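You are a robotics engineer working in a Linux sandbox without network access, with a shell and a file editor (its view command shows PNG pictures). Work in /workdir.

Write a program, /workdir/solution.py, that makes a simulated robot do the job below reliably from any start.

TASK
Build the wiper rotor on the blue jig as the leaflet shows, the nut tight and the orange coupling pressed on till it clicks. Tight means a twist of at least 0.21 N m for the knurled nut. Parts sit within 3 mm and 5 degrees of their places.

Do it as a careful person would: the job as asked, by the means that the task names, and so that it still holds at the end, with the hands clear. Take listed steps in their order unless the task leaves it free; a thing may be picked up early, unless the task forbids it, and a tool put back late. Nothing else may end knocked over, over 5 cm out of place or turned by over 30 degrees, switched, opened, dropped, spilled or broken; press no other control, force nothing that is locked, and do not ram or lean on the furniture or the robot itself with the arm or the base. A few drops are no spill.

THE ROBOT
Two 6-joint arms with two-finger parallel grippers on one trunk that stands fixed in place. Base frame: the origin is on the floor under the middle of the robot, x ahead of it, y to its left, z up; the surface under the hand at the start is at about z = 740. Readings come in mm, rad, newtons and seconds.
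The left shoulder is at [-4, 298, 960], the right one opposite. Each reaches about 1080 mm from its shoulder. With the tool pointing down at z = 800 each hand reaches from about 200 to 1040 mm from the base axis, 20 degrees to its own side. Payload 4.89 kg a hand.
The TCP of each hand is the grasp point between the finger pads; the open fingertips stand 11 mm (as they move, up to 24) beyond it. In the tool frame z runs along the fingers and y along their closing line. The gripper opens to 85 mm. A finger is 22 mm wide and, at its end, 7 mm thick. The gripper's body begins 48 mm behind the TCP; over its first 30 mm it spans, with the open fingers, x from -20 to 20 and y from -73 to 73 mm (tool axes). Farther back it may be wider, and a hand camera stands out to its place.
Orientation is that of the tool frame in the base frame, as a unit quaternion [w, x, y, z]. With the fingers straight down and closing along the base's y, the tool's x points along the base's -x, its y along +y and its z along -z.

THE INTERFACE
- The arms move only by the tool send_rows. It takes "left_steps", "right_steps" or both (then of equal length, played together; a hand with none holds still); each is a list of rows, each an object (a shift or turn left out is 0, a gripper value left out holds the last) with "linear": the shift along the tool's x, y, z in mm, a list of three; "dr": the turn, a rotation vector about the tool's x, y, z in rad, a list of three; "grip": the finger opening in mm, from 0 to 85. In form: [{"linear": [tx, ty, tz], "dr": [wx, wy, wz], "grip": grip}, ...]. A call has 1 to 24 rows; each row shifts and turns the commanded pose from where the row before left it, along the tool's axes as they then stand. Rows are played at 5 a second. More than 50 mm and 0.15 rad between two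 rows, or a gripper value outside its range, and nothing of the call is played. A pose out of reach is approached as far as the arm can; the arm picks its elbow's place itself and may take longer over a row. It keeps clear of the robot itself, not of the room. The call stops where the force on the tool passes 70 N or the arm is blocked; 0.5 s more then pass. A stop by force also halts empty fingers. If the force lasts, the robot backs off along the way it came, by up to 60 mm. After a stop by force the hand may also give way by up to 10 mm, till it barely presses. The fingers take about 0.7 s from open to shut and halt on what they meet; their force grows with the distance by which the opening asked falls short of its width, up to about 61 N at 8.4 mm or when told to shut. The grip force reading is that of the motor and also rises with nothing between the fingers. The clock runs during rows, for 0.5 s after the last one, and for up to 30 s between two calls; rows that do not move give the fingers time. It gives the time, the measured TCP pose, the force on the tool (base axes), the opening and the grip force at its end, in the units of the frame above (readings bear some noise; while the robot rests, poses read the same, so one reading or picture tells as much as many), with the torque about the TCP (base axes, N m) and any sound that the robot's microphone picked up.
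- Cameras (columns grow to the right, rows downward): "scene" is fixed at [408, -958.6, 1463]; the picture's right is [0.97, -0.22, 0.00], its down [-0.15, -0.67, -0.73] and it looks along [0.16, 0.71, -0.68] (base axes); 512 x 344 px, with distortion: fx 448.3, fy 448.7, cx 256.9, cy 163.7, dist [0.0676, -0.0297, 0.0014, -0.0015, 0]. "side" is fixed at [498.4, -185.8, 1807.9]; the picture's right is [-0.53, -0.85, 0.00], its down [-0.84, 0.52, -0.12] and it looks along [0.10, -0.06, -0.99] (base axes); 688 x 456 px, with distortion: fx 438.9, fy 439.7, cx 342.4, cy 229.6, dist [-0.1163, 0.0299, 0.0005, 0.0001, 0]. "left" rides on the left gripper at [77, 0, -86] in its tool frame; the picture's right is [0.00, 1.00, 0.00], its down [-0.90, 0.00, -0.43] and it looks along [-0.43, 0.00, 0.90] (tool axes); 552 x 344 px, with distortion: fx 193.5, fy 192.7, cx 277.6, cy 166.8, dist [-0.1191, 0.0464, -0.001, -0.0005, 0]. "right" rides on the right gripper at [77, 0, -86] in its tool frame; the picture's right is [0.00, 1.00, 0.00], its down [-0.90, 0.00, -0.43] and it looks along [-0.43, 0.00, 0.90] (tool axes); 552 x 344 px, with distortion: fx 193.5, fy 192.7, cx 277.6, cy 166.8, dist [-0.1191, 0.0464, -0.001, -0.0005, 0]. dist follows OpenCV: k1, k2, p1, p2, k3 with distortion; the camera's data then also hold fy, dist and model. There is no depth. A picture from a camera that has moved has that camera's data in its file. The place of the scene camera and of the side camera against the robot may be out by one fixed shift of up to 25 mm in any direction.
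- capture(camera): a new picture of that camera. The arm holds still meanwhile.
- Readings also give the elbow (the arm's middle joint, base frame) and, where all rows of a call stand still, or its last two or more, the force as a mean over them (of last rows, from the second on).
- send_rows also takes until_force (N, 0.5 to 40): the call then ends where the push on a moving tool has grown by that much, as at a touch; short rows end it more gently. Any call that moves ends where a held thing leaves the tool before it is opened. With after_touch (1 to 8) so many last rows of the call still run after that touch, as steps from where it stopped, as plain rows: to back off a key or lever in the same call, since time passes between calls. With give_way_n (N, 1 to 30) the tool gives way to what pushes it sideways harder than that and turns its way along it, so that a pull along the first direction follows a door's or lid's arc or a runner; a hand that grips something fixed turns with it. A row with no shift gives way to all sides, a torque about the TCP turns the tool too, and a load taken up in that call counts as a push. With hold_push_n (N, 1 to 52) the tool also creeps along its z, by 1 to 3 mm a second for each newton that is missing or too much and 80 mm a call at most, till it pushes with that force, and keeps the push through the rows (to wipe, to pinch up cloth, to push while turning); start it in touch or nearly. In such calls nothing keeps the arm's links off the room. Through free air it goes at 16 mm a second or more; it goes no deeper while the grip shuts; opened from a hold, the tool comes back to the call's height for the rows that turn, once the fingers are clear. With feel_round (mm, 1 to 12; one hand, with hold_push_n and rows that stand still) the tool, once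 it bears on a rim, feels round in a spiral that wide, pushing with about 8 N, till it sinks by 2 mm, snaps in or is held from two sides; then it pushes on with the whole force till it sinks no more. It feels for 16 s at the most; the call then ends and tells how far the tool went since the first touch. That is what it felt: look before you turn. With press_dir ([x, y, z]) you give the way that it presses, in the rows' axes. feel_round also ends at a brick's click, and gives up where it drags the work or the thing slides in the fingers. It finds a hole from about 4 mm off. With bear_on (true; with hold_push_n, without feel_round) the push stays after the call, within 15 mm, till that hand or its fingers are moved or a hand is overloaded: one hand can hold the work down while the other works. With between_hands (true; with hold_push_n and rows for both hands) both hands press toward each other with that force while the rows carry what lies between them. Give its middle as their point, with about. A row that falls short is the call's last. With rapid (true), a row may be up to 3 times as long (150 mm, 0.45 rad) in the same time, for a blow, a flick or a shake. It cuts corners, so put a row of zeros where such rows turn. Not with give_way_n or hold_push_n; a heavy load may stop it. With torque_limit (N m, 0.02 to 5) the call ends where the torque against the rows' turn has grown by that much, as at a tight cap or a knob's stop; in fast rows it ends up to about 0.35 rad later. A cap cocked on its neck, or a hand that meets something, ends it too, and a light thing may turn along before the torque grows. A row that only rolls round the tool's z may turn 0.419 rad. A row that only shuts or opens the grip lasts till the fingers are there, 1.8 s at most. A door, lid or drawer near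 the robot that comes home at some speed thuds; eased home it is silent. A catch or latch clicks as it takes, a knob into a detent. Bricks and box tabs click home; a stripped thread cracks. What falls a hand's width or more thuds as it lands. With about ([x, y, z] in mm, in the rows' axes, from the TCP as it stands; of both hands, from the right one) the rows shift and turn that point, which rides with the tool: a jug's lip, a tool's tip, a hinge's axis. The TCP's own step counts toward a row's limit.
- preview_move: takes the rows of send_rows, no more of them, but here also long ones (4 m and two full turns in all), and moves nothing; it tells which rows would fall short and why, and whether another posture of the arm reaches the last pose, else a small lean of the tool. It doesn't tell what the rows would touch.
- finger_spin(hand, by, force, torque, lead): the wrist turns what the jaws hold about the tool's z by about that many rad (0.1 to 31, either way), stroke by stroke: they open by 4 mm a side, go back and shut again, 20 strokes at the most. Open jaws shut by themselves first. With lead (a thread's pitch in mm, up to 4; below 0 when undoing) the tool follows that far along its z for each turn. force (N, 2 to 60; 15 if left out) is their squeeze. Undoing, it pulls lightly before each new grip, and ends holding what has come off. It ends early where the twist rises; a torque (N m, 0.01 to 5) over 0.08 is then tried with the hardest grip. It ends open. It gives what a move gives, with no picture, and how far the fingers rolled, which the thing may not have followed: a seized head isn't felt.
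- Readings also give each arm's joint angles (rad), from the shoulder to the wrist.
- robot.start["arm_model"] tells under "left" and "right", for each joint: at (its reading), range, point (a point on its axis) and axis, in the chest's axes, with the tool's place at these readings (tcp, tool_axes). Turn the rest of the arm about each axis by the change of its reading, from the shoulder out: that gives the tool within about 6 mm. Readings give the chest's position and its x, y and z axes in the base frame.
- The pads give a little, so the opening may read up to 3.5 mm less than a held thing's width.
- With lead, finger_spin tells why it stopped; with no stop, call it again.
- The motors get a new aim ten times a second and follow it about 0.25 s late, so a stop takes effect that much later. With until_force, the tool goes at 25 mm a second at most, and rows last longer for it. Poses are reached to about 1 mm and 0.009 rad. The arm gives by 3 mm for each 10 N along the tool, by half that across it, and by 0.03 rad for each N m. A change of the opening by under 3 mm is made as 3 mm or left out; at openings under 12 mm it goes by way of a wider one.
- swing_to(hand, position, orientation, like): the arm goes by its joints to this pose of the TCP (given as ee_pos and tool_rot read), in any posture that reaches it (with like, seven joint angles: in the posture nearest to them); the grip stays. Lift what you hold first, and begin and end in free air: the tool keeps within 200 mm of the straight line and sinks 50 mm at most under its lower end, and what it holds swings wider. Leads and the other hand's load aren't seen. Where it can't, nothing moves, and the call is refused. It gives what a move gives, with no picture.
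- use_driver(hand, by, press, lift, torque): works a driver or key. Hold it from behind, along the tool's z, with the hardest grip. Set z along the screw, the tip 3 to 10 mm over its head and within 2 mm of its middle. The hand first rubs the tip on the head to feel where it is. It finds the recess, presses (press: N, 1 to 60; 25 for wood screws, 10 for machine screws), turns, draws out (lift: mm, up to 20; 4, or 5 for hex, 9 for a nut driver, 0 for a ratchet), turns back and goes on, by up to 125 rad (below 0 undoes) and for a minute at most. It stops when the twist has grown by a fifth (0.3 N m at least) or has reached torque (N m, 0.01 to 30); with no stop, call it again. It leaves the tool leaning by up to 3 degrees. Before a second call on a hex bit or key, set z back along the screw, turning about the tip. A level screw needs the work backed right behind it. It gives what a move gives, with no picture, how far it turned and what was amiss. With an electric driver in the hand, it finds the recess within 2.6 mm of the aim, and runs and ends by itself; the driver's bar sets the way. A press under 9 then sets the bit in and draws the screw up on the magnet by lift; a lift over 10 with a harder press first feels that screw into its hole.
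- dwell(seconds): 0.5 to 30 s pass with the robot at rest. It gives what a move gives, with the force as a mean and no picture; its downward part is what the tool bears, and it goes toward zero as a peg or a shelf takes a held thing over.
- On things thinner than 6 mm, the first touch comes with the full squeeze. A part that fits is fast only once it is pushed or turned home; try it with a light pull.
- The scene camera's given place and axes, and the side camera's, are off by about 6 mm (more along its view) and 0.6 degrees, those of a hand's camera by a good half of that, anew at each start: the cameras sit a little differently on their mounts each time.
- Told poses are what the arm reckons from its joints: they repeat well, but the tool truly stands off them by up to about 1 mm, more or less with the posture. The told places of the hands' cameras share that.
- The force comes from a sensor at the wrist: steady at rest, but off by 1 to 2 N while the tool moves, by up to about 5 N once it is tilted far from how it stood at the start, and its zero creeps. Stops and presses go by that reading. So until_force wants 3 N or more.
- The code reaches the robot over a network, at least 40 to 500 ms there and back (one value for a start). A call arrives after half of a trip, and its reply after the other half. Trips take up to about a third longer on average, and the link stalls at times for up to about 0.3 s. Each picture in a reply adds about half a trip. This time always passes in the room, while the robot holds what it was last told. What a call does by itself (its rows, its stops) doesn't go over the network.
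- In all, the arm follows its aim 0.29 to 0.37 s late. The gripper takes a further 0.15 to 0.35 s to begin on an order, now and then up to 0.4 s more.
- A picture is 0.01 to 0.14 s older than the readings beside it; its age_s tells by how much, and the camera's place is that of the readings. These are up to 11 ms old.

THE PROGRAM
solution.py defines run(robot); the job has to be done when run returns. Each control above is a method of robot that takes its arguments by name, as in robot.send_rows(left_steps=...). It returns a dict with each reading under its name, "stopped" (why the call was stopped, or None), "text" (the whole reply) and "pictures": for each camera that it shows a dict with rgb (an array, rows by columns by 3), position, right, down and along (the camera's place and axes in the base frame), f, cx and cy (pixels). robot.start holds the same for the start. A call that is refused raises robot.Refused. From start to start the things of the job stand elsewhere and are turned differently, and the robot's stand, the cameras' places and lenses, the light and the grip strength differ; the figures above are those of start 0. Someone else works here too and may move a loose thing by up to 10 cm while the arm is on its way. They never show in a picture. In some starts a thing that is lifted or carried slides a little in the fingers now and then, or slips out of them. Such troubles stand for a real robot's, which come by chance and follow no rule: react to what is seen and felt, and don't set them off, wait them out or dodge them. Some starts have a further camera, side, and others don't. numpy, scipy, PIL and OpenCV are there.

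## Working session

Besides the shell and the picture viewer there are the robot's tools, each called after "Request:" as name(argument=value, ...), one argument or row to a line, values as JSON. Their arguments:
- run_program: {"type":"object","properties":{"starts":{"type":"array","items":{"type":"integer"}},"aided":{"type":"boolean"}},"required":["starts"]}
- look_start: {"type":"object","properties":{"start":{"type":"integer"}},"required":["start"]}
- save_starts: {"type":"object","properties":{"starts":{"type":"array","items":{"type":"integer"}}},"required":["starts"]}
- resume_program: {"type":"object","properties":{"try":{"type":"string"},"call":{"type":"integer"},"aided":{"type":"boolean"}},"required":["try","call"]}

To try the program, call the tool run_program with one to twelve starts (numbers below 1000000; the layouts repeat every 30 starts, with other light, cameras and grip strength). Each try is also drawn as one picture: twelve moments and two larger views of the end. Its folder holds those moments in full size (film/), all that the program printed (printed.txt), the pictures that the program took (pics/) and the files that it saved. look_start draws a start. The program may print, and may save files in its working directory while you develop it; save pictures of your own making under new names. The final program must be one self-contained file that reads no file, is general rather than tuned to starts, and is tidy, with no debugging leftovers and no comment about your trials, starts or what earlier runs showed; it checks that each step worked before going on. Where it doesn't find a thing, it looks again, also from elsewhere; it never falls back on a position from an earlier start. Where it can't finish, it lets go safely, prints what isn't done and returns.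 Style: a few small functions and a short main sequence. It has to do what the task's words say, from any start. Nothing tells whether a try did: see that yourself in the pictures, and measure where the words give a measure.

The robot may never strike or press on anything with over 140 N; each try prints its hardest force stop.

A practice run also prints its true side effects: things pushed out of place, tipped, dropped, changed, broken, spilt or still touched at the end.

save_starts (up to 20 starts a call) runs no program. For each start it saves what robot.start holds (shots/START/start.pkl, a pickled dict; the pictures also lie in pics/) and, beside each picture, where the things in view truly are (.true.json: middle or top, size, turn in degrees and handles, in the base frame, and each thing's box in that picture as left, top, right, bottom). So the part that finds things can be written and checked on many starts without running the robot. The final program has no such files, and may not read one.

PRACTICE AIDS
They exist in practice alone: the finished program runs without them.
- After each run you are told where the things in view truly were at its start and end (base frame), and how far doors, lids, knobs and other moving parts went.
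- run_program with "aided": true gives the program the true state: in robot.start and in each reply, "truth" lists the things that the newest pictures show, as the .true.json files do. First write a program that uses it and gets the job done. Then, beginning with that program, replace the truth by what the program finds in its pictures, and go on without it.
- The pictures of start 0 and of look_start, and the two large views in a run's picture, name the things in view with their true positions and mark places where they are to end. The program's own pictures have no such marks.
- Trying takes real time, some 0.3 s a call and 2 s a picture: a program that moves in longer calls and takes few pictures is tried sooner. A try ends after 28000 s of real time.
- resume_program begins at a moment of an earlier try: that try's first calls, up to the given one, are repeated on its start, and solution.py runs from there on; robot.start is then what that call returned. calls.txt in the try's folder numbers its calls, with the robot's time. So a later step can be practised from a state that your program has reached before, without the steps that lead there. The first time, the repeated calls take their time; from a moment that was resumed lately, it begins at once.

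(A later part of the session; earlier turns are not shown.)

View /workdir/v/a.png

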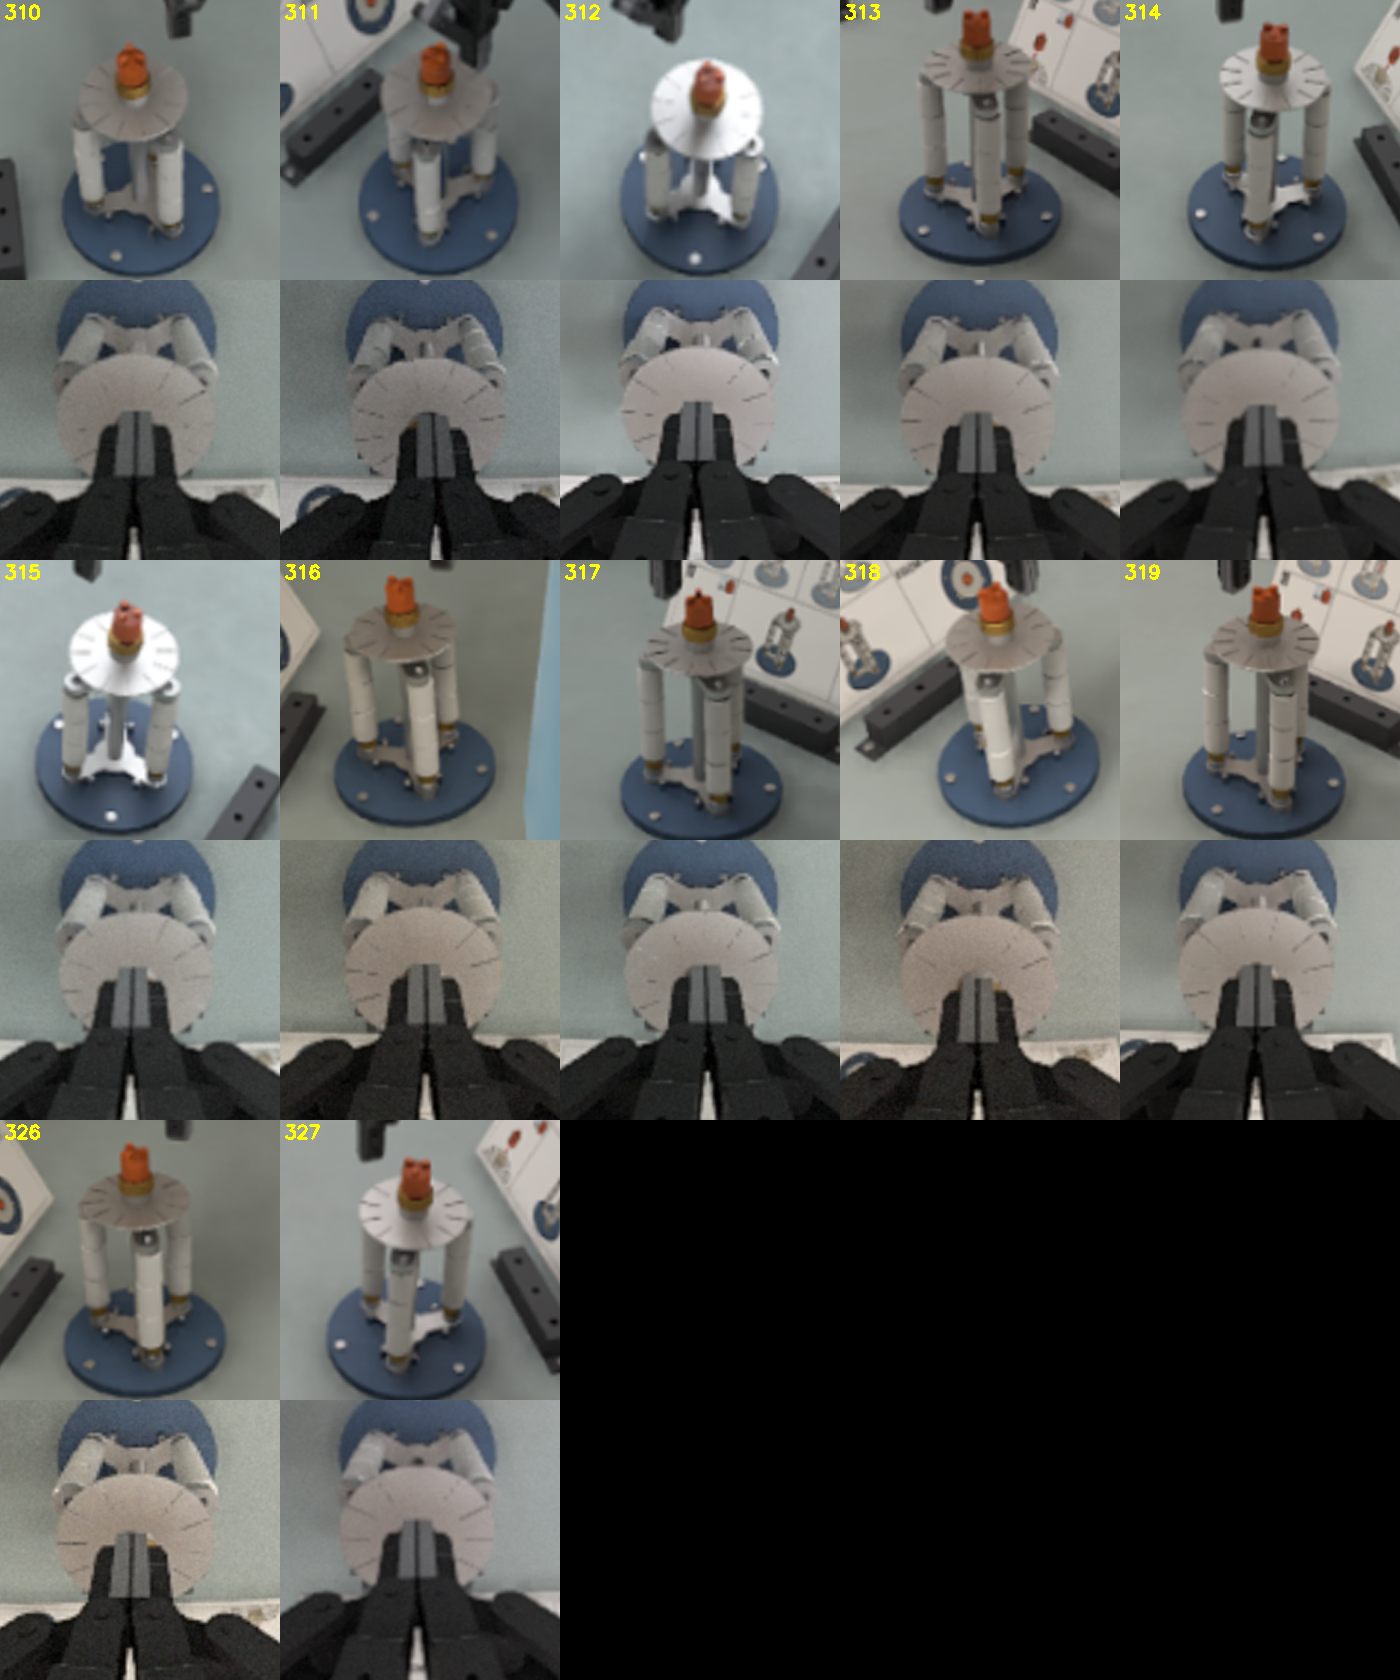

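```bash
cd /workdir && sed -n 1,520p solution.py
```

```text
"""Builds the wiper rotor on the blue jig.  Lengths are mm in the base frame, angles degrees."""
from collections import Counter
from copy import copy
from dataclasses import dataclass, replace
from functools import cache
from itertools import product

import cv2
import numpy as np
from scipy.ndimage import gaussian_filter1d
from scipy.optimize import least_squares
from scipy.spatial.transform import Rotation

TABLE = 740.0
JIG_TOP = TABLE + 10
RAISED = TABLE + np.arange(0, 25, 6)    # levels at which a part may rest across others
TRAVEL = TABLE + 245            # TCP height at which the empty hand clears the rotor
FINGERTIPS = 23.6               # beyond the TCP, when shut
CAMERA = np.array([77.0, 0.0, -86.0])
UP = np.array([0.0, 0.0, 1.0])


class Trouble(Exception):
    """A step did not work as it should."""


class Lost(Trouble):
    """Something is not where it was thought to be; it is worth another look."""


def heading(angle):
    return np.stack([np.cos(np.radians(angle)), np.sin(np.radians(angle))], axis=-1)


def at(xy, z):
    return np.array([xy[0], xy[1], z], float)


def about_z(angle):
    return Rotation.from_euler("z", angle, degrees=True).as_matrix()


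def tool_axes(yaw, tilt=0.0, spin=0.0):
    """Fingers down with the camera looking toward `yaw`; `tilt` leans the fingers that way too, `spin` rolls them."""
    return Rotation.from_euler("ZYZ", (yaw, 180 - tilt, spin), degrees=True).as_matrix()


# ---------------------------------------------------------------- arms

class Arm:
    def __init__(self, robot, side):
        self.robot, self.side = robot, side
        self.base = np.array(robot.start["arm_model"][side]["point"][0]) + robot.start["chest position"]
        self.mount = np.zeros(6)    # correction of the camera's told pose
        self.seats = []             # the camera's told pose in the tool frame, at each picture
        self.held = None            # the Grasp on the part in the hand
        self.spin = 0.0             # the hand's roll about its fingers
        self.heard = ""
        self.read(robot.start)

    def read(self, reply):
        w, x, y, z = reply[self.side + "_tool_rot"]
        self.reply = reply
        self.pos = self.aim = np.array(reply[self.side + "_ee_pos"], float)
        self.axes = self.aim_axes = Rotation.from_quat([x, y, z, w]).as_matrix()
        self.width = reply[self.side + "_grip_width"]
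        self.heard += " ".join(line for line in reply["text"].splitlines() if line.startswith("heard"))
        across = (self.axes @ about_z(-self.spin))[:, 1]
        yaw = np.degrees(np.arctan2(-across[0], across[1]))
        self.yaw = self.unwound(self.pos, yaw)
        self.tilt = np.degrees(np.arctan2(self.axes[:2, 2] @ heading(yaw), -self.axes[2, 2]))
        return reply

    def bearing(self, pos):
        """Direction of the arm's plane when the wrist is over `pos`."""
        d = np.asarray(pos)[:2] - self.base[:2]
        offset = np.arcsin(min(134 / np.hypot(*d), 1)) * (1 if self.side == "left" else -1)
        return np.degrees(np.arctan2(d[1], d[0]) + offset)

    def unwound(self, pos, yaw):
        """The turn of `yaw` that lies within the wrist's range at `pos`."""
        bearing = self.bearing(pos)
        return bearing + (yaw - bearing + 180) % 360 - 180

    def wrist(self, pos, yaw, tilt):
        """Points along the wrist's links with the hand at a pose, or None where that is out of reach."""
        back, _, fingers = tool_axes(yaw, tilt).T
        middle = pos - 242 * fingers
        bearing = self.bearing(middle)
        lean = np.arctan2(fingers[:2] @ heading(bearing), -fingers[2])
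        bend = middle - 100 * at(np.cos(lean) * heading(bearing), np.sin(lean))
        stretch = np.hypot((bend - self.base)[:2] @ heading(bearing), bend[2] - self.base[2])
        wound = min(back @ (bend - middle) / 100, heading(yaw) @ heading(bearing)) < -0.94
        if not 172 < stretch < 803 or wound or abs(fingers[:2] @ heading(bearing + 90)) > 0.85:
            return None
        forearm = bend + at(170 * heading(bearing + (90 if self.side == "left" else -90)), 0)
        return np.vstack([np.linspace(middle, bend, 4), np.linspace(bend, forearm, 6)])

    def reaches(self, pos, yaw, tilt=0.0):
        return self.wrist(pos, yaw, tilt) is not None

    def send(self, rows, **options):
        reply = self.read(self.robot.send_rows(**{self.side + "_steps": rows}, **options))
        if self.held and (self.width < self.held.width - 2.5 or "left the tool" in reply["text"]):
            name, self.held = self.held.name, None
            raise Lost(f"the {name} slipped out of the fingers")
        return reply

    def rows_to(self, pos, yaw, tilt, step):
        askew = Rotation.from_matrix(tool_axes(self.yaw, self.tilt, self.spin).T @ self.aim_axes).as_rotvec()
        turn = abs(yaw - self.yaw) + abs(tilt - self.tilt) + np.degrees(np.linalg.norm(askew))
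        count = int(max(np.linalg.norm(pos - self.aim) / step, turn / 7.5)) + 1
        rows, axes = [], self.aim_axes
        for s in np.arange(1, count + 1) / count:
            then = tool_axes(self.yaw + s * (yaw - self.yaw), self.tilt + s * (tilt - self.tilt), self.spin)
            then = then @ Rotation.from_rotvec(askew * (1 - s)).as_matrix()
            rows.append({"linear": (axes.T @ (pos - self.aim) / count).tolist(),
                         "dr": Rotation.from_matrix(axes.T @ then).as_rotvec().tolist()})
            axes = then
        return rows

    def route(self, pos, yaw, tilt, height):
        """Poses as (x, y, yaw, tilt) from here to there; where the straight way is out of reach, by a nearer place."""
        here, there = (*self.aim[:2], self.yaw, self.tilt), (*pos[:2], self.unwound(pos, yaw), tilt)
        if all(self.reaches(at(pose, height), *pose[2:]) for pose in np.linspace(here, there, 12)[1:-1]):
            return [here, there]
        outward = (self.aim[:2] + pos[:2]) / 2 - self.base[:2]
        inner = self.base[:2] + 480 * outward / np.linalg.norm(outward)
        return [here, (*inner, *here[2:]), (*inner, *there[2:]), there]

    def move(self, pos, yaw=None, tilt=None, step=45.0, **options):
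        """Goes straight to a pose; returns why the move was stopped, or None."""
        pos = np.asarray(pos, float)
        yaw = self.yaw if yaw is None else self.unwound(pos, yaw)
        tilt = self.tilt if tilt is None else tilt
        rows = self.rows_to(pos, yaw, tilt, step)
        for first in range(0, len(rows), 24):
            if self.send(rows[first:first + 24], **options)["stopped"]:
                return self.reply["stopped"]
        if np.linalg.norm(self.pos - pos) < 3:
            lag = Rotation.from_matrix(self.axes.T @ tool_axes(yaw, tilt, self.spin)).as_rotvec()
            self.aim = (self.pos + pos) / 2
            self.aim_axes = self.axes @ Rotation.from_rotvec(lag / 2).as_matrix()
            self.yaw, self.tilt = yaw, tilt
        return None

    def go(self, pos, yaw=None, tilt=None, step=45.0):
        """A move through free air."""
        for _ in range(3):
            why = self.move(pos, yaw, tilt, step)
            if why or np.linalg.norm(self.pos - pos) < 3:
                break
        if why or np.linalg.norm(self.pos - pos) > 6:
            raise Lost("the hand did not get to its place")

    def rise(self, z=TRAVEL, step=45.0):
        if self.pos[2] < z - 2:
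            self.go(at(self.aim, z), step=step)

    def roll(self, spin):
        self.spin = spin
        self.go(self.aim)

    def travel(self, pos, yaw, tilt=0.0, height=TRAVEL):
        """Up, across and down to a pose."""
        self.rise(height)
        for pose in self.route(pos, yaw, tilt, max(height, pos[2]))[1:]:
            self.go(at(pose, max(height, pos[2])), *pose[2:])
        if pos[2] < height:
            self.go(pos, yaw, tilt)

    def feel(self, pos, force=6.0):
        """Moves slowly toward `pos`; tells whether something was touched.  An early touch is tried twice."""
        why = self.move(pos, step=4.5, until_force=force)
        if why and np.linalg.norm(self.pos - pos) > 9:
            why = self.move(pos, step=4.5, until_force=force)
        return why is not None

    def grip(self, width):
        kept = self.aim, self.aim_axes, self.yaw, self.tilt
        self.send([{"grip": float(width)}, {}, {}])
        self.aim, self.aim_axes, self.yaw, self.tilt = kept

    def look(self):
        reply = self.robot.capture(camera=self.side)
        view = View(reply["pictures"][self.side], self.mount)
        self.seats.append(self.axes.T @ np.column_stack([view.told_eye - self.pos, view.told_axes]))
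        return view

    def from_hand(self, views, tilt=0.0):
        """What stays the same in the views, with the TCP as the origin and the tool at yaw 0."""
        eye, right, down, along = (tool_axes(0, tilt) @ np.mean(self.seats, axis=0)).T
        rgb = np.median([view.picture["rgb"] for view in views], axis=0)
        return View(dict(views[0].picture, rgb=rgb, position=eye, right=right, down=down, along=along), self.mount)

    def look_from(self, eye, yaw, tilt=0.0):
        """Takes a picture with the camera at `eye`, or as near to it as the arm reaches."""
        pos = eye - tool_axes(yaw, tilt) @ CAMERA
        inward = at(self.base - pos, 0)
        for _ in range(40):
            if self.reaches(pos, yaw, tilt):
                break
            pos = pos + inward * (0.015 if np.linalg.norm(inward) > 500 else -0.03)
        self.travel(pos, yaw, tilt)
        return self.look()


# ---------------------------------------------------------------- pictures

# Weights on (log brightness, log red/green, log blue/green), all taken against the table's colour.
WHITE = np.array([1.0, 0.0, 0.0])
BRASS = np.array([0.0, -0.7, -1.0])
ORANGE = np.array([0.0, 1.0, 0.5])
BLUE = np.array([0.0, -1.0, 1.0])
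ANY = np.array([1.0, 3.0, 1.5])     # scales for an edge of unknown contrast


class View:
    """A hand camera's picture with the camera's corrected pose."""

    def __init__(self, picture, mount):
        self.picture = picture
        told = np.column_stack([picture["right"], picture["down"], picture["along"]])
        self.told_eye, self.told_axes = np.array(picture["position"]), Rotation.from_matrix(told).as_matrix()
        self.remount(mount)
        log = np.log(picture["rgb"].astype(np.float32) + 6)
        colour = np.dstack([log.mean(axis=2), log[..., 0] - log[..., 1], log[..., 2] - log[..., 1]])
        rows = len(colour)
        self.colour = colour - np.median(colour[rows // 8:rows // 2].reshape(-1, 3), axis=0)
        hand = (self.colour[..., 0] < -0.9).astype(np.uint8)
        hand[:int(0.56 * rows)] = 0
        hand = cv2.dilate(hand, np.ones((13, 13), np.uint8))
        self.masked = np.where(hand[..., None] > 0, np.float32(np.nan), self.colour)

    def remount(self, mount):
        self.eye = self.told_eye + self.told_axes @ mount[:3]
        self.axes = self.told_axes @ Rotation.from_rotvec(np.radians(mount[3:])).as_matrix()

    def pixels(self, points):
        p = self.picture
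        x, y, z = np.moveaxis(((points - self.eye) @ self.axes).astype(np.float32), -1, 0)
        x, y = (np.clip(c / np.maximum(z, 1e-3), -3, 3) for c in (x, y))
        k1, k2, p1, p2, k3 = (float(k) for k in p["dist"])
        r2 = x * x + y * y
        radial = 1 + r2 * (k1 + r2 * (k2 + r2 * k3))
        return (p["f"] * (x * radial + 2 * p1 * x * y + p2 * (r2 + 2 * x * x)) + p["cx"],
                p["fy"] * (y * radial + p1 * (r2 + 2 * y * y) + 2 * p2 * x * y) + p["cy"])

    def sample(self, points, masked=True):
        """Colours seen at a 2-D array of points; NaN outside the picture and on the hand."""
        u, v = (c.astype(np.float32) for c in self.pixels(points))
        return cv2.remap(self.masked if masked else self.colour, u, v, cv2.INTER_CUBIC,
                         borderValue=(np.nan,) * 3)

    def across(self, point):
        """Two directions square to the line of sight to a point."""
        return np.linalg.svd([point - self.eye])[2][1:]

    def step(self, middles, outward, radius):
        """By how much the colour changes on the way out from some points, at a given distance from them."""
        gap = 0.7 * np.linalg.norm(self.eye - middles.mean(axis=(0, 1))) / self.picture["f"]
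        return self.sample(middles + (radius + gap) * outward) - self.sample(middles + (radius - gap) * outward)

    def without(self, obstacles):
        """This view with the columns masked out, but for the jig and the wall."""
        obstacles = obstacles[obstacles[:, 2] < 80]
        ring = np.pad(heading(np.arange(0, 360, 30)), ((0, 0), (0, 1)))
        tops = obstacles[:, None, [0, 1, 3]] + ring * (obstacles[:, None, 2:3] + 1)
        mask, view = np.zeros(self.colour.shape[:2], np.uint8), copy(self)
        for corners in np.dstack(self.pixels(np.hstack([tops, tops * (1, 1, 0) + TABLE * UP]))):
            cv2.fillConvexPoly(mask, cv2.convexHull(corners.round().astype(np.int32)), 1)
        view.masked = np.where(mask[..., None] > 0, np.float32(np.nan), self.masked)
        return view


class Plan:
    """The views' common top view of a level rectangle: what lies at height z is sharp in it."""

    def __init__(self, views, low, high, z, scale):
        self.low, self.scale = np.asarray(low, float), scale
        x, y = np.meshgrid(*(np.arange(a, b, scale) for a, b in zip(low, high)), indexing="ij")
        points = np.dstack([x, y, np.full_like(x, z)])
        layers = [view.sample(points) for view in views]
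        for view, layer in zip(views, layers):
            layer[np.hypot(x - view.eye[0], y - view.eye[1]) > 1.5 * (view.eye[2] - z)] = np.nan
        layers = np.sort(layers, axis=0)
        count = np.isfinite(layers).sum(axis=0, keepdims=True)
        middle = [np.take_along_axis(layers, np.maximum(count - k, 0) // 2, 0)[0] for k in (0, 1)]
        self.colour = (middle[0] + middle[1]) / 2

    def place(self, index):
        return self.low + self.scale * np.asarray(index)

    def blobs(self, tint, level):
        """Patches of one tint: (middle, area, long and short width, direction of the long one)."""
        mask = (np.nan_to_num(self.colour) @ tint > level).astype(np.uint8)
        mask = cv2.morphologyEx(mask, cv2.MORPH_CLOSE, np.ones((3, 3), np.uint8))
        found = []
        for outline in cv2.findContours(mask, cv2.RETR_EXTERNAL, cv2.CHAIN_APPROX_NONE)[0]:
            hull = cv2.convexHull(outline[:, 0, ::-1].copy())
            middle, sides, angle = cv2.minAreaRect(hull)
            sides = (np.array(sides) + 1) * self.scale
            found.append((self.place(middle), cv2.contourArea(hull) * self.scale ** 2,
                          sides.max(), sides.min(), angle + 90 * sides.argmax()))
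        return found

    def edge_field(self, tint):
        """Edge directions as complex numbers up to length 1; doubled angles where the sign is unknown."""
        image = cv2.GaussianBlur(self.colour, (5, 5), 1.0 / self.scale)
        slope = [-np.nan_to_num(np.gradient(image, self.scale, axis=k)) for k in (0, 1)]
        slope = slope[0] + 1j * slope[1]
        if tint is None:
            slope = slope * ANY
            return (slope ** 2).sum(axis=2) / ((abs(slope) ** 2).sum(axis=2) + 0.025 ** 2)
        slope = slope @ tint
        return slope / np.hypot(abs(slope), 0.03)

    def match(self, field, edges, yaw=0.0):
        """How well a set of edges fits at each place of the plan, from -1 to 1."""
        points, normals = edges.placed((0, 0), yaw)
        reach = int(abs(points[:, :2]).max() / self.scale) + 2
        kernel = np.zeros((2 * reach + 1,) * 2, complex)
        normals = (normals[:, 0] + 1j * normals[:, 1]) ** (2 if edges.tint is None else 1)
        np.add.at(kernel, tuple(np.round(points[:, :2] / self.scale).astype(int).T + reach), normals / len(points))
        return sum(cv2.filter2D(f(field).astype(np.float32), -1, f(kernel).astype(np.float32),
                                borderType=cv2.BORDER_CONSTANT) for f in (np.real, np.imag))

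    def search(self, name, edges, yaws, level):
        """The places and yaws at which a set of edges fits better than `level`, best first."""
        field = self.edge_field(edges.tint)
        scores = np.stack([self.match(field, edges, yaw) for yaw in yaws], axis=2)
        return [Part(name, self.place(index), yaws[scores[index].argmax()], scores[index].max())
                for index in self.peaks(scores.max(axis=2), level, 40)]

    def peaks(self, score, level, apart):
        """Indices of the local maxima above `level`, best first."""
        size = 2 * int(apart / self.scale) + 1
        tops = np.argwhere((score >= cv2.dilate(score, np.ones((size, size), np.uint8))) & (score > level))
        return sorted(map(tuple, tops), key=lambda index: -score[index])


@dataclass
class Edges:
    """Level edges of a part about its axis, heights above its foot.  `tint` falls along the normals."""
    points: np.ndarray
    normals: np.ndarray
    tint: np.ndarray = None
    wall: float = 0.0       # where a wall of the same tint faces the camera, the edge lies this much lower

    def placed(self, xy, yaw, foot=0.0):
        turn = about_z(yaw)
        return self.points @ turn.T + at(xy, foot), self.normals @ turn.T

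    def contrast(self, view, shifts, gap=1.0):
        """How sharply the edges stand out in a view when they are moved by each of the shifts."""
        inside, outside = (view.sample(self.points + shifts[:, None] + side * self.normals, masked=False)
                           for side in (-gap, gap))
        return np.tanh(2 * np.nan_to_num(inside - outside) @ self.tint).mean(axis=1)

    def trace(self, view, xy, yaw, foot, span, masked=True):
        """Looks across each edge point for the edge: (points, normals, offsets, NaN where there is none)."""
        points, normals = self.placed(xy, yaw, foot)
        points[((view.eye - points) * normals).sum(axis=1) > 0, 2] -= self.wall
        points, normals = points[np.isfinite(points[:, 2])], normals[np.isfinite(points[:, 2])]
        pixel = np.linalg.norm(view.eye - at(xy, foot + self.points[0, 2])) / view.picture["f"]
        steps = np.arange(-span - 2 * pixel, span + 2 * pixel, pixel / 8)
        seen = view.sample(points[:, None] + normals[:, None] * steps[:, None], masked)
        shown = np.isfinite(seen).all(axis=(1, 2))
        slope = -8 * gaussian_filter1d(seen[shown], 5, axis=1, order=1)
        slope = np.linalg.norm(slope * ANY, axis=2) if self.tint is None else slope @ self.tint
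        slope, steps = slope[:, 15:-15], steps[15:-15]
        best = slope.argmax(axis=1)
        clear = (best > 0) & (best < len(steps) - 1) & (slope.max(axis=1) > 0.025)
        return points[shown], normals[shown], np.where(clear, steps[best], np.nan)


def rim(radius, height, tint=None, wall=0.0, centres=((0, 0),)):
    """Circles; a negative radius stands for a hole's rim."""
    count = int(np.clip(5 * abs(radius), 20, 120))
    around = np.pad(heading(np.linspace(0, 360, count, endpoint=False)), ((0, 0), (0, 1)))
    points = np.vstack([around * abs(radius) + at(centre, height) for centre in centres])
    return Edges(points, np.tile(around * np.sign(radius), (len(centres), 1)), tint, wall)


def star(height):
    """The outline that the shaft's foot and the top spider share."""
    sides = [((x, 11 * s), (0, s)) for x in np.arange(22, 48, 2.5) for s in (-1, 1)]
    end = [((48, 0) + 11 * n, n) for n in heading(np.arange(-90, 91, 15))]
    hub = [(21 * n, n) for n in heading(np.arange(40, 81, 8))]
    arm = [(at(p, height), at(n, 0)) for p, n in sides + end + hub]
    return Edges(*(np.vstack([np.array(c) @ about_z(a).T for a in ARMS]) for c in zip(*arm)))


def lines(tint, *pieces):
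    """Straight edges, each as (one end, the other, its normal, how many points)."""
    points, normals = zip(*[(np.linspace(a, b, count), [out] * count) for a, b, out, count in pieces])
    return Edges(np.vstack(points), np.vstack(normals), tint)


def mirrored(edges):
    return Edges(*(np.vstack([c, c * (1, -1, 1)]) for c in (edges.points, edges.normals)), edges.tint)


def oblong(length, width, tint=None, ends=(-1, 1)):
    """The outline of a lying cylinder, its axis along x."""
    x, y = length / 2, width / 2
    return mirrored(lines(tint, ((1 - x, y, y), (x - 1, y, y), (0, 1, 0), int(length // 2.5) + 3),
                          *[((s * x, 1, y), (s * x, y - 1.5, y), (s, 0, 0), int(width // 5) + 1) for s in ends]))


def grid(*axes):
    return np.stack(np.meshgrid(*axes, indexing="ij"), axis=-1).reshape(-1, len(axes))


def fit(shape, views, xy, yaw=0.0, foot=TABLE, spans=(4, 2, 1.5), masked=True):
    """Pulls a shape onto the edges in the views: (xy, yaw, share of its edges that agree)."""
    xy, share = np.array(xy, float), 0.0
    for span in spans:
        traced = [edges.trace(view, xy, yaw, foot, span, masked) for view in views for edges in shape]
        points, normals, offsets = (np.concatenate(c) for c in zip(*traced))
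        good = np.isfinite(offsets)
        if good.sum() < 12:
            return xy, yaw, 0.0
        arm, n = points[good, :2] - xy, normals[good, :2]
        effect = np.column_stack([n, np.radians(arm[:, 0] * n[:, 1] - arm[:, 1] * n[:, 0])])
        weights = np.ones(len(n))
        for _ in range(12):
            change = np.linalg.solve(effect.T * weights @ effect + 1e-3 * np.eye(3), effect.T * weights @ offsets[good])
            miss = offsets[good] - effect @ change
            weights = 1 / (1 + (miss / (0.25 * span)) ** 2)
        xy, yaw = xy + change[:2], yaw + change[2]
        share = (abs(miss) < 0.8).sum() / max(len(offsets), sum(len(e.points) for e in shape) * 0.6)
    return xy, yaw, share


def clarity(steps):
    """How marked some steps of colour are, from 0 to 1, for each row of them; unseen ones don't count."""
    steps = np.linalg.norm(np.concatenate(steps, axis=1) * ANY, axis=2)
    return np.nansum(steps / (steps + 0.12), axis=1) / np.maximum(np.isfinite(steps).sum(axis=1), 8)


def bar_scores(views, feet, tips, radius):
    """How clearly a round bar shows in the views, for each pair of ends."""
    axis, steps = np.linspace(feet, tips, 24, axis=1), []
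    for view, sign in product(views, (-1, 1)):
        side = np.cross(view.eye - axis, (tips - feet)[:, None])
        step = view.step(axis, sign * side / np.linalg.norm(side, axis=2, keepdims=True), radius)
        steps.append(step.reshape(len(axis), 4, 6, 3).mean(axis=2))
    return clarity(steps)


def cap_scores(views, tips, radius):
    """How clearly the round end of a bar shows in the views, for each of its places."""
    around = heading(np.arange(0, 360, 22.5))
    return clarity([view.step(tips[:, None], around @ view.across(tips.mean(axis=0)), radius) for view in views])


def find_bar(views, foot, bare, radius, reach):
    """A bar that leans from `foot` and is bare between two heights over it: (its lean per mm of height, score)."""
    lean = np.zeros(2)
    for reach, count in (reach, 29), (reach / 12, 13):
        leans = lean + grid(*[np.linspace(-reach, reach, count)] * 2)
        scores = bar_scores(views, *[foot + height * np.insert(leans, 2, 1, axis=1) for height in bare], radius)
        lean = leans[scores.argmax()]
    return lean, scores.max()


# ---------------------------------------------------------------- the parts

ARMS = (0, 120, 240)
SOCKETS = 48 * heading(ARMS)
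BOLTS = 70 * heading((60, 180, 300))
PINS = np.vstack([36 * heading(ARMS) + side * heading(np.add(ARMS, 90)) for side in (-15.5, 15.5)])
JIG = [rim(81.1, 8, BLUE, wall=np.nan), rim(5.6, 13.8, WHITE, centres=BOLTS)]
FLATS = np.arange(15, 360, 30)  # of the spider's hub; held by its corners, it would turn in the fingers
STEM = 16.0                     # the shaft's width below its thread
WALL = 428.0                    # behind the jig
RACK_SLOTS = np.array([(0, 0), (0, 45), (0, -45)])
RACK_FLOOR = TABLE + 4
RACK = mirrored(lines(-WHITE, ((-15, 2, 3), (-15, 80, 3), (-1, 0, 0), 20), ((-13, 82, 3), (13, 82, 3), (0, 1, 0), 12),
                      ((15, 68, 3), (15, 80, 3), (1, 0, 0), 6)))
LEAFLET = lines(WHITE, ((0, -210, 3), (0, 210, 3), (-1, 0, 0), 71))
# The open finger pads as the hand's camera sees them, with the TCP at the origin and the tool upright.
PADS = mirrored(lines(-WHITE, ((-9.2, 47.5, -9.2), (-9.2, 49, -9.2), (-1, 0, 0), 6),
                      ((-6.2, 42.2, -9.2), (6.9, 42.3, -9.2), (0, -1, 0), 10),
                      ((13, 43.8, -5.2), (13, 43.7, 22.2), (0.44, -0.9, 0), 12)))


@dataclass
class Kind:
    shape: list
    radius: float
    height: float
    width: float        # between the fingers
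    hang: float         # from the TCP down to the part's foot
    side: Edges = None  # its outline when it lies
    proud: float = 0.0  # how far over its place it first comes to rest


KINDS = {
    "shaft": Kind([star(8)], 60, 184, 11.6, 159),
    "rod": Kind([], 4, 134, 8, 116, oblong(133, 7)),
    "bush": Kind([rim(8.4, 11, BRASS, wall=8), rim(-4.2, 11, WHITE)], 9, 12, 17.8, 26.5, oblong(13, 17, BRASS)),
    "roller": Kind([rim(12, 31, WHITE), rim(-4.6, 31, WHITE)], 12, 32, 23.7, 28, oblong(33, 23, WHITE)),
    "spider": Kind([star(7.5), rim(-7, 18, WHITE), rim(-4.4, 7.5, centres=SOCKETS)], 60, 18, 29.3, 33.5),
    "disc": Kind([rim(49.4, 2), rim(-7, 13, WHITE)], 50, 13, 27.4, 28),
    "nut": Kind([rim(15.2, 11, BRASS, wall=8), rim(-6.6, 11, WHITE)], 16, 12, 31.6, 26, oblong(13, 30, BRASS), 10),
    "coupling": Kind([rim(12.7, 19.5, ORANGE, wall=17.5)], 13, 27, 25.7, 29, oblong(26, 25, ORANGE, [-1]), 9),
}
BORE = rim(-4, 27, WHITE)       # of an inverted coupling

# The leaflet's order: the part, its rod (None on the shaft), and the height of its foot when it is in place.
STEPS = ([("shaft", None, JIG_TOP)]
         + [(name, rod, JIG_TOP + height)
            for name, height in [("rod", 4), ("bush", 16), ("roller", 28), ("roller", 60), ("roller", 92)]
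            for rod in range(3)]
         + [(name, None, JIG_TOP + height)
            for name, height in [("spider", 126), ("disc", 144), ("nut", 157), ("coupling", 169)]])
ROD_FOOT, ROLLER_TOP, ROD_TIP, SHAFT_TIP = JIG_TOP + 4, JIG_TOP + 124, JIG_TOP + 138, JIG_TOP + 184
```

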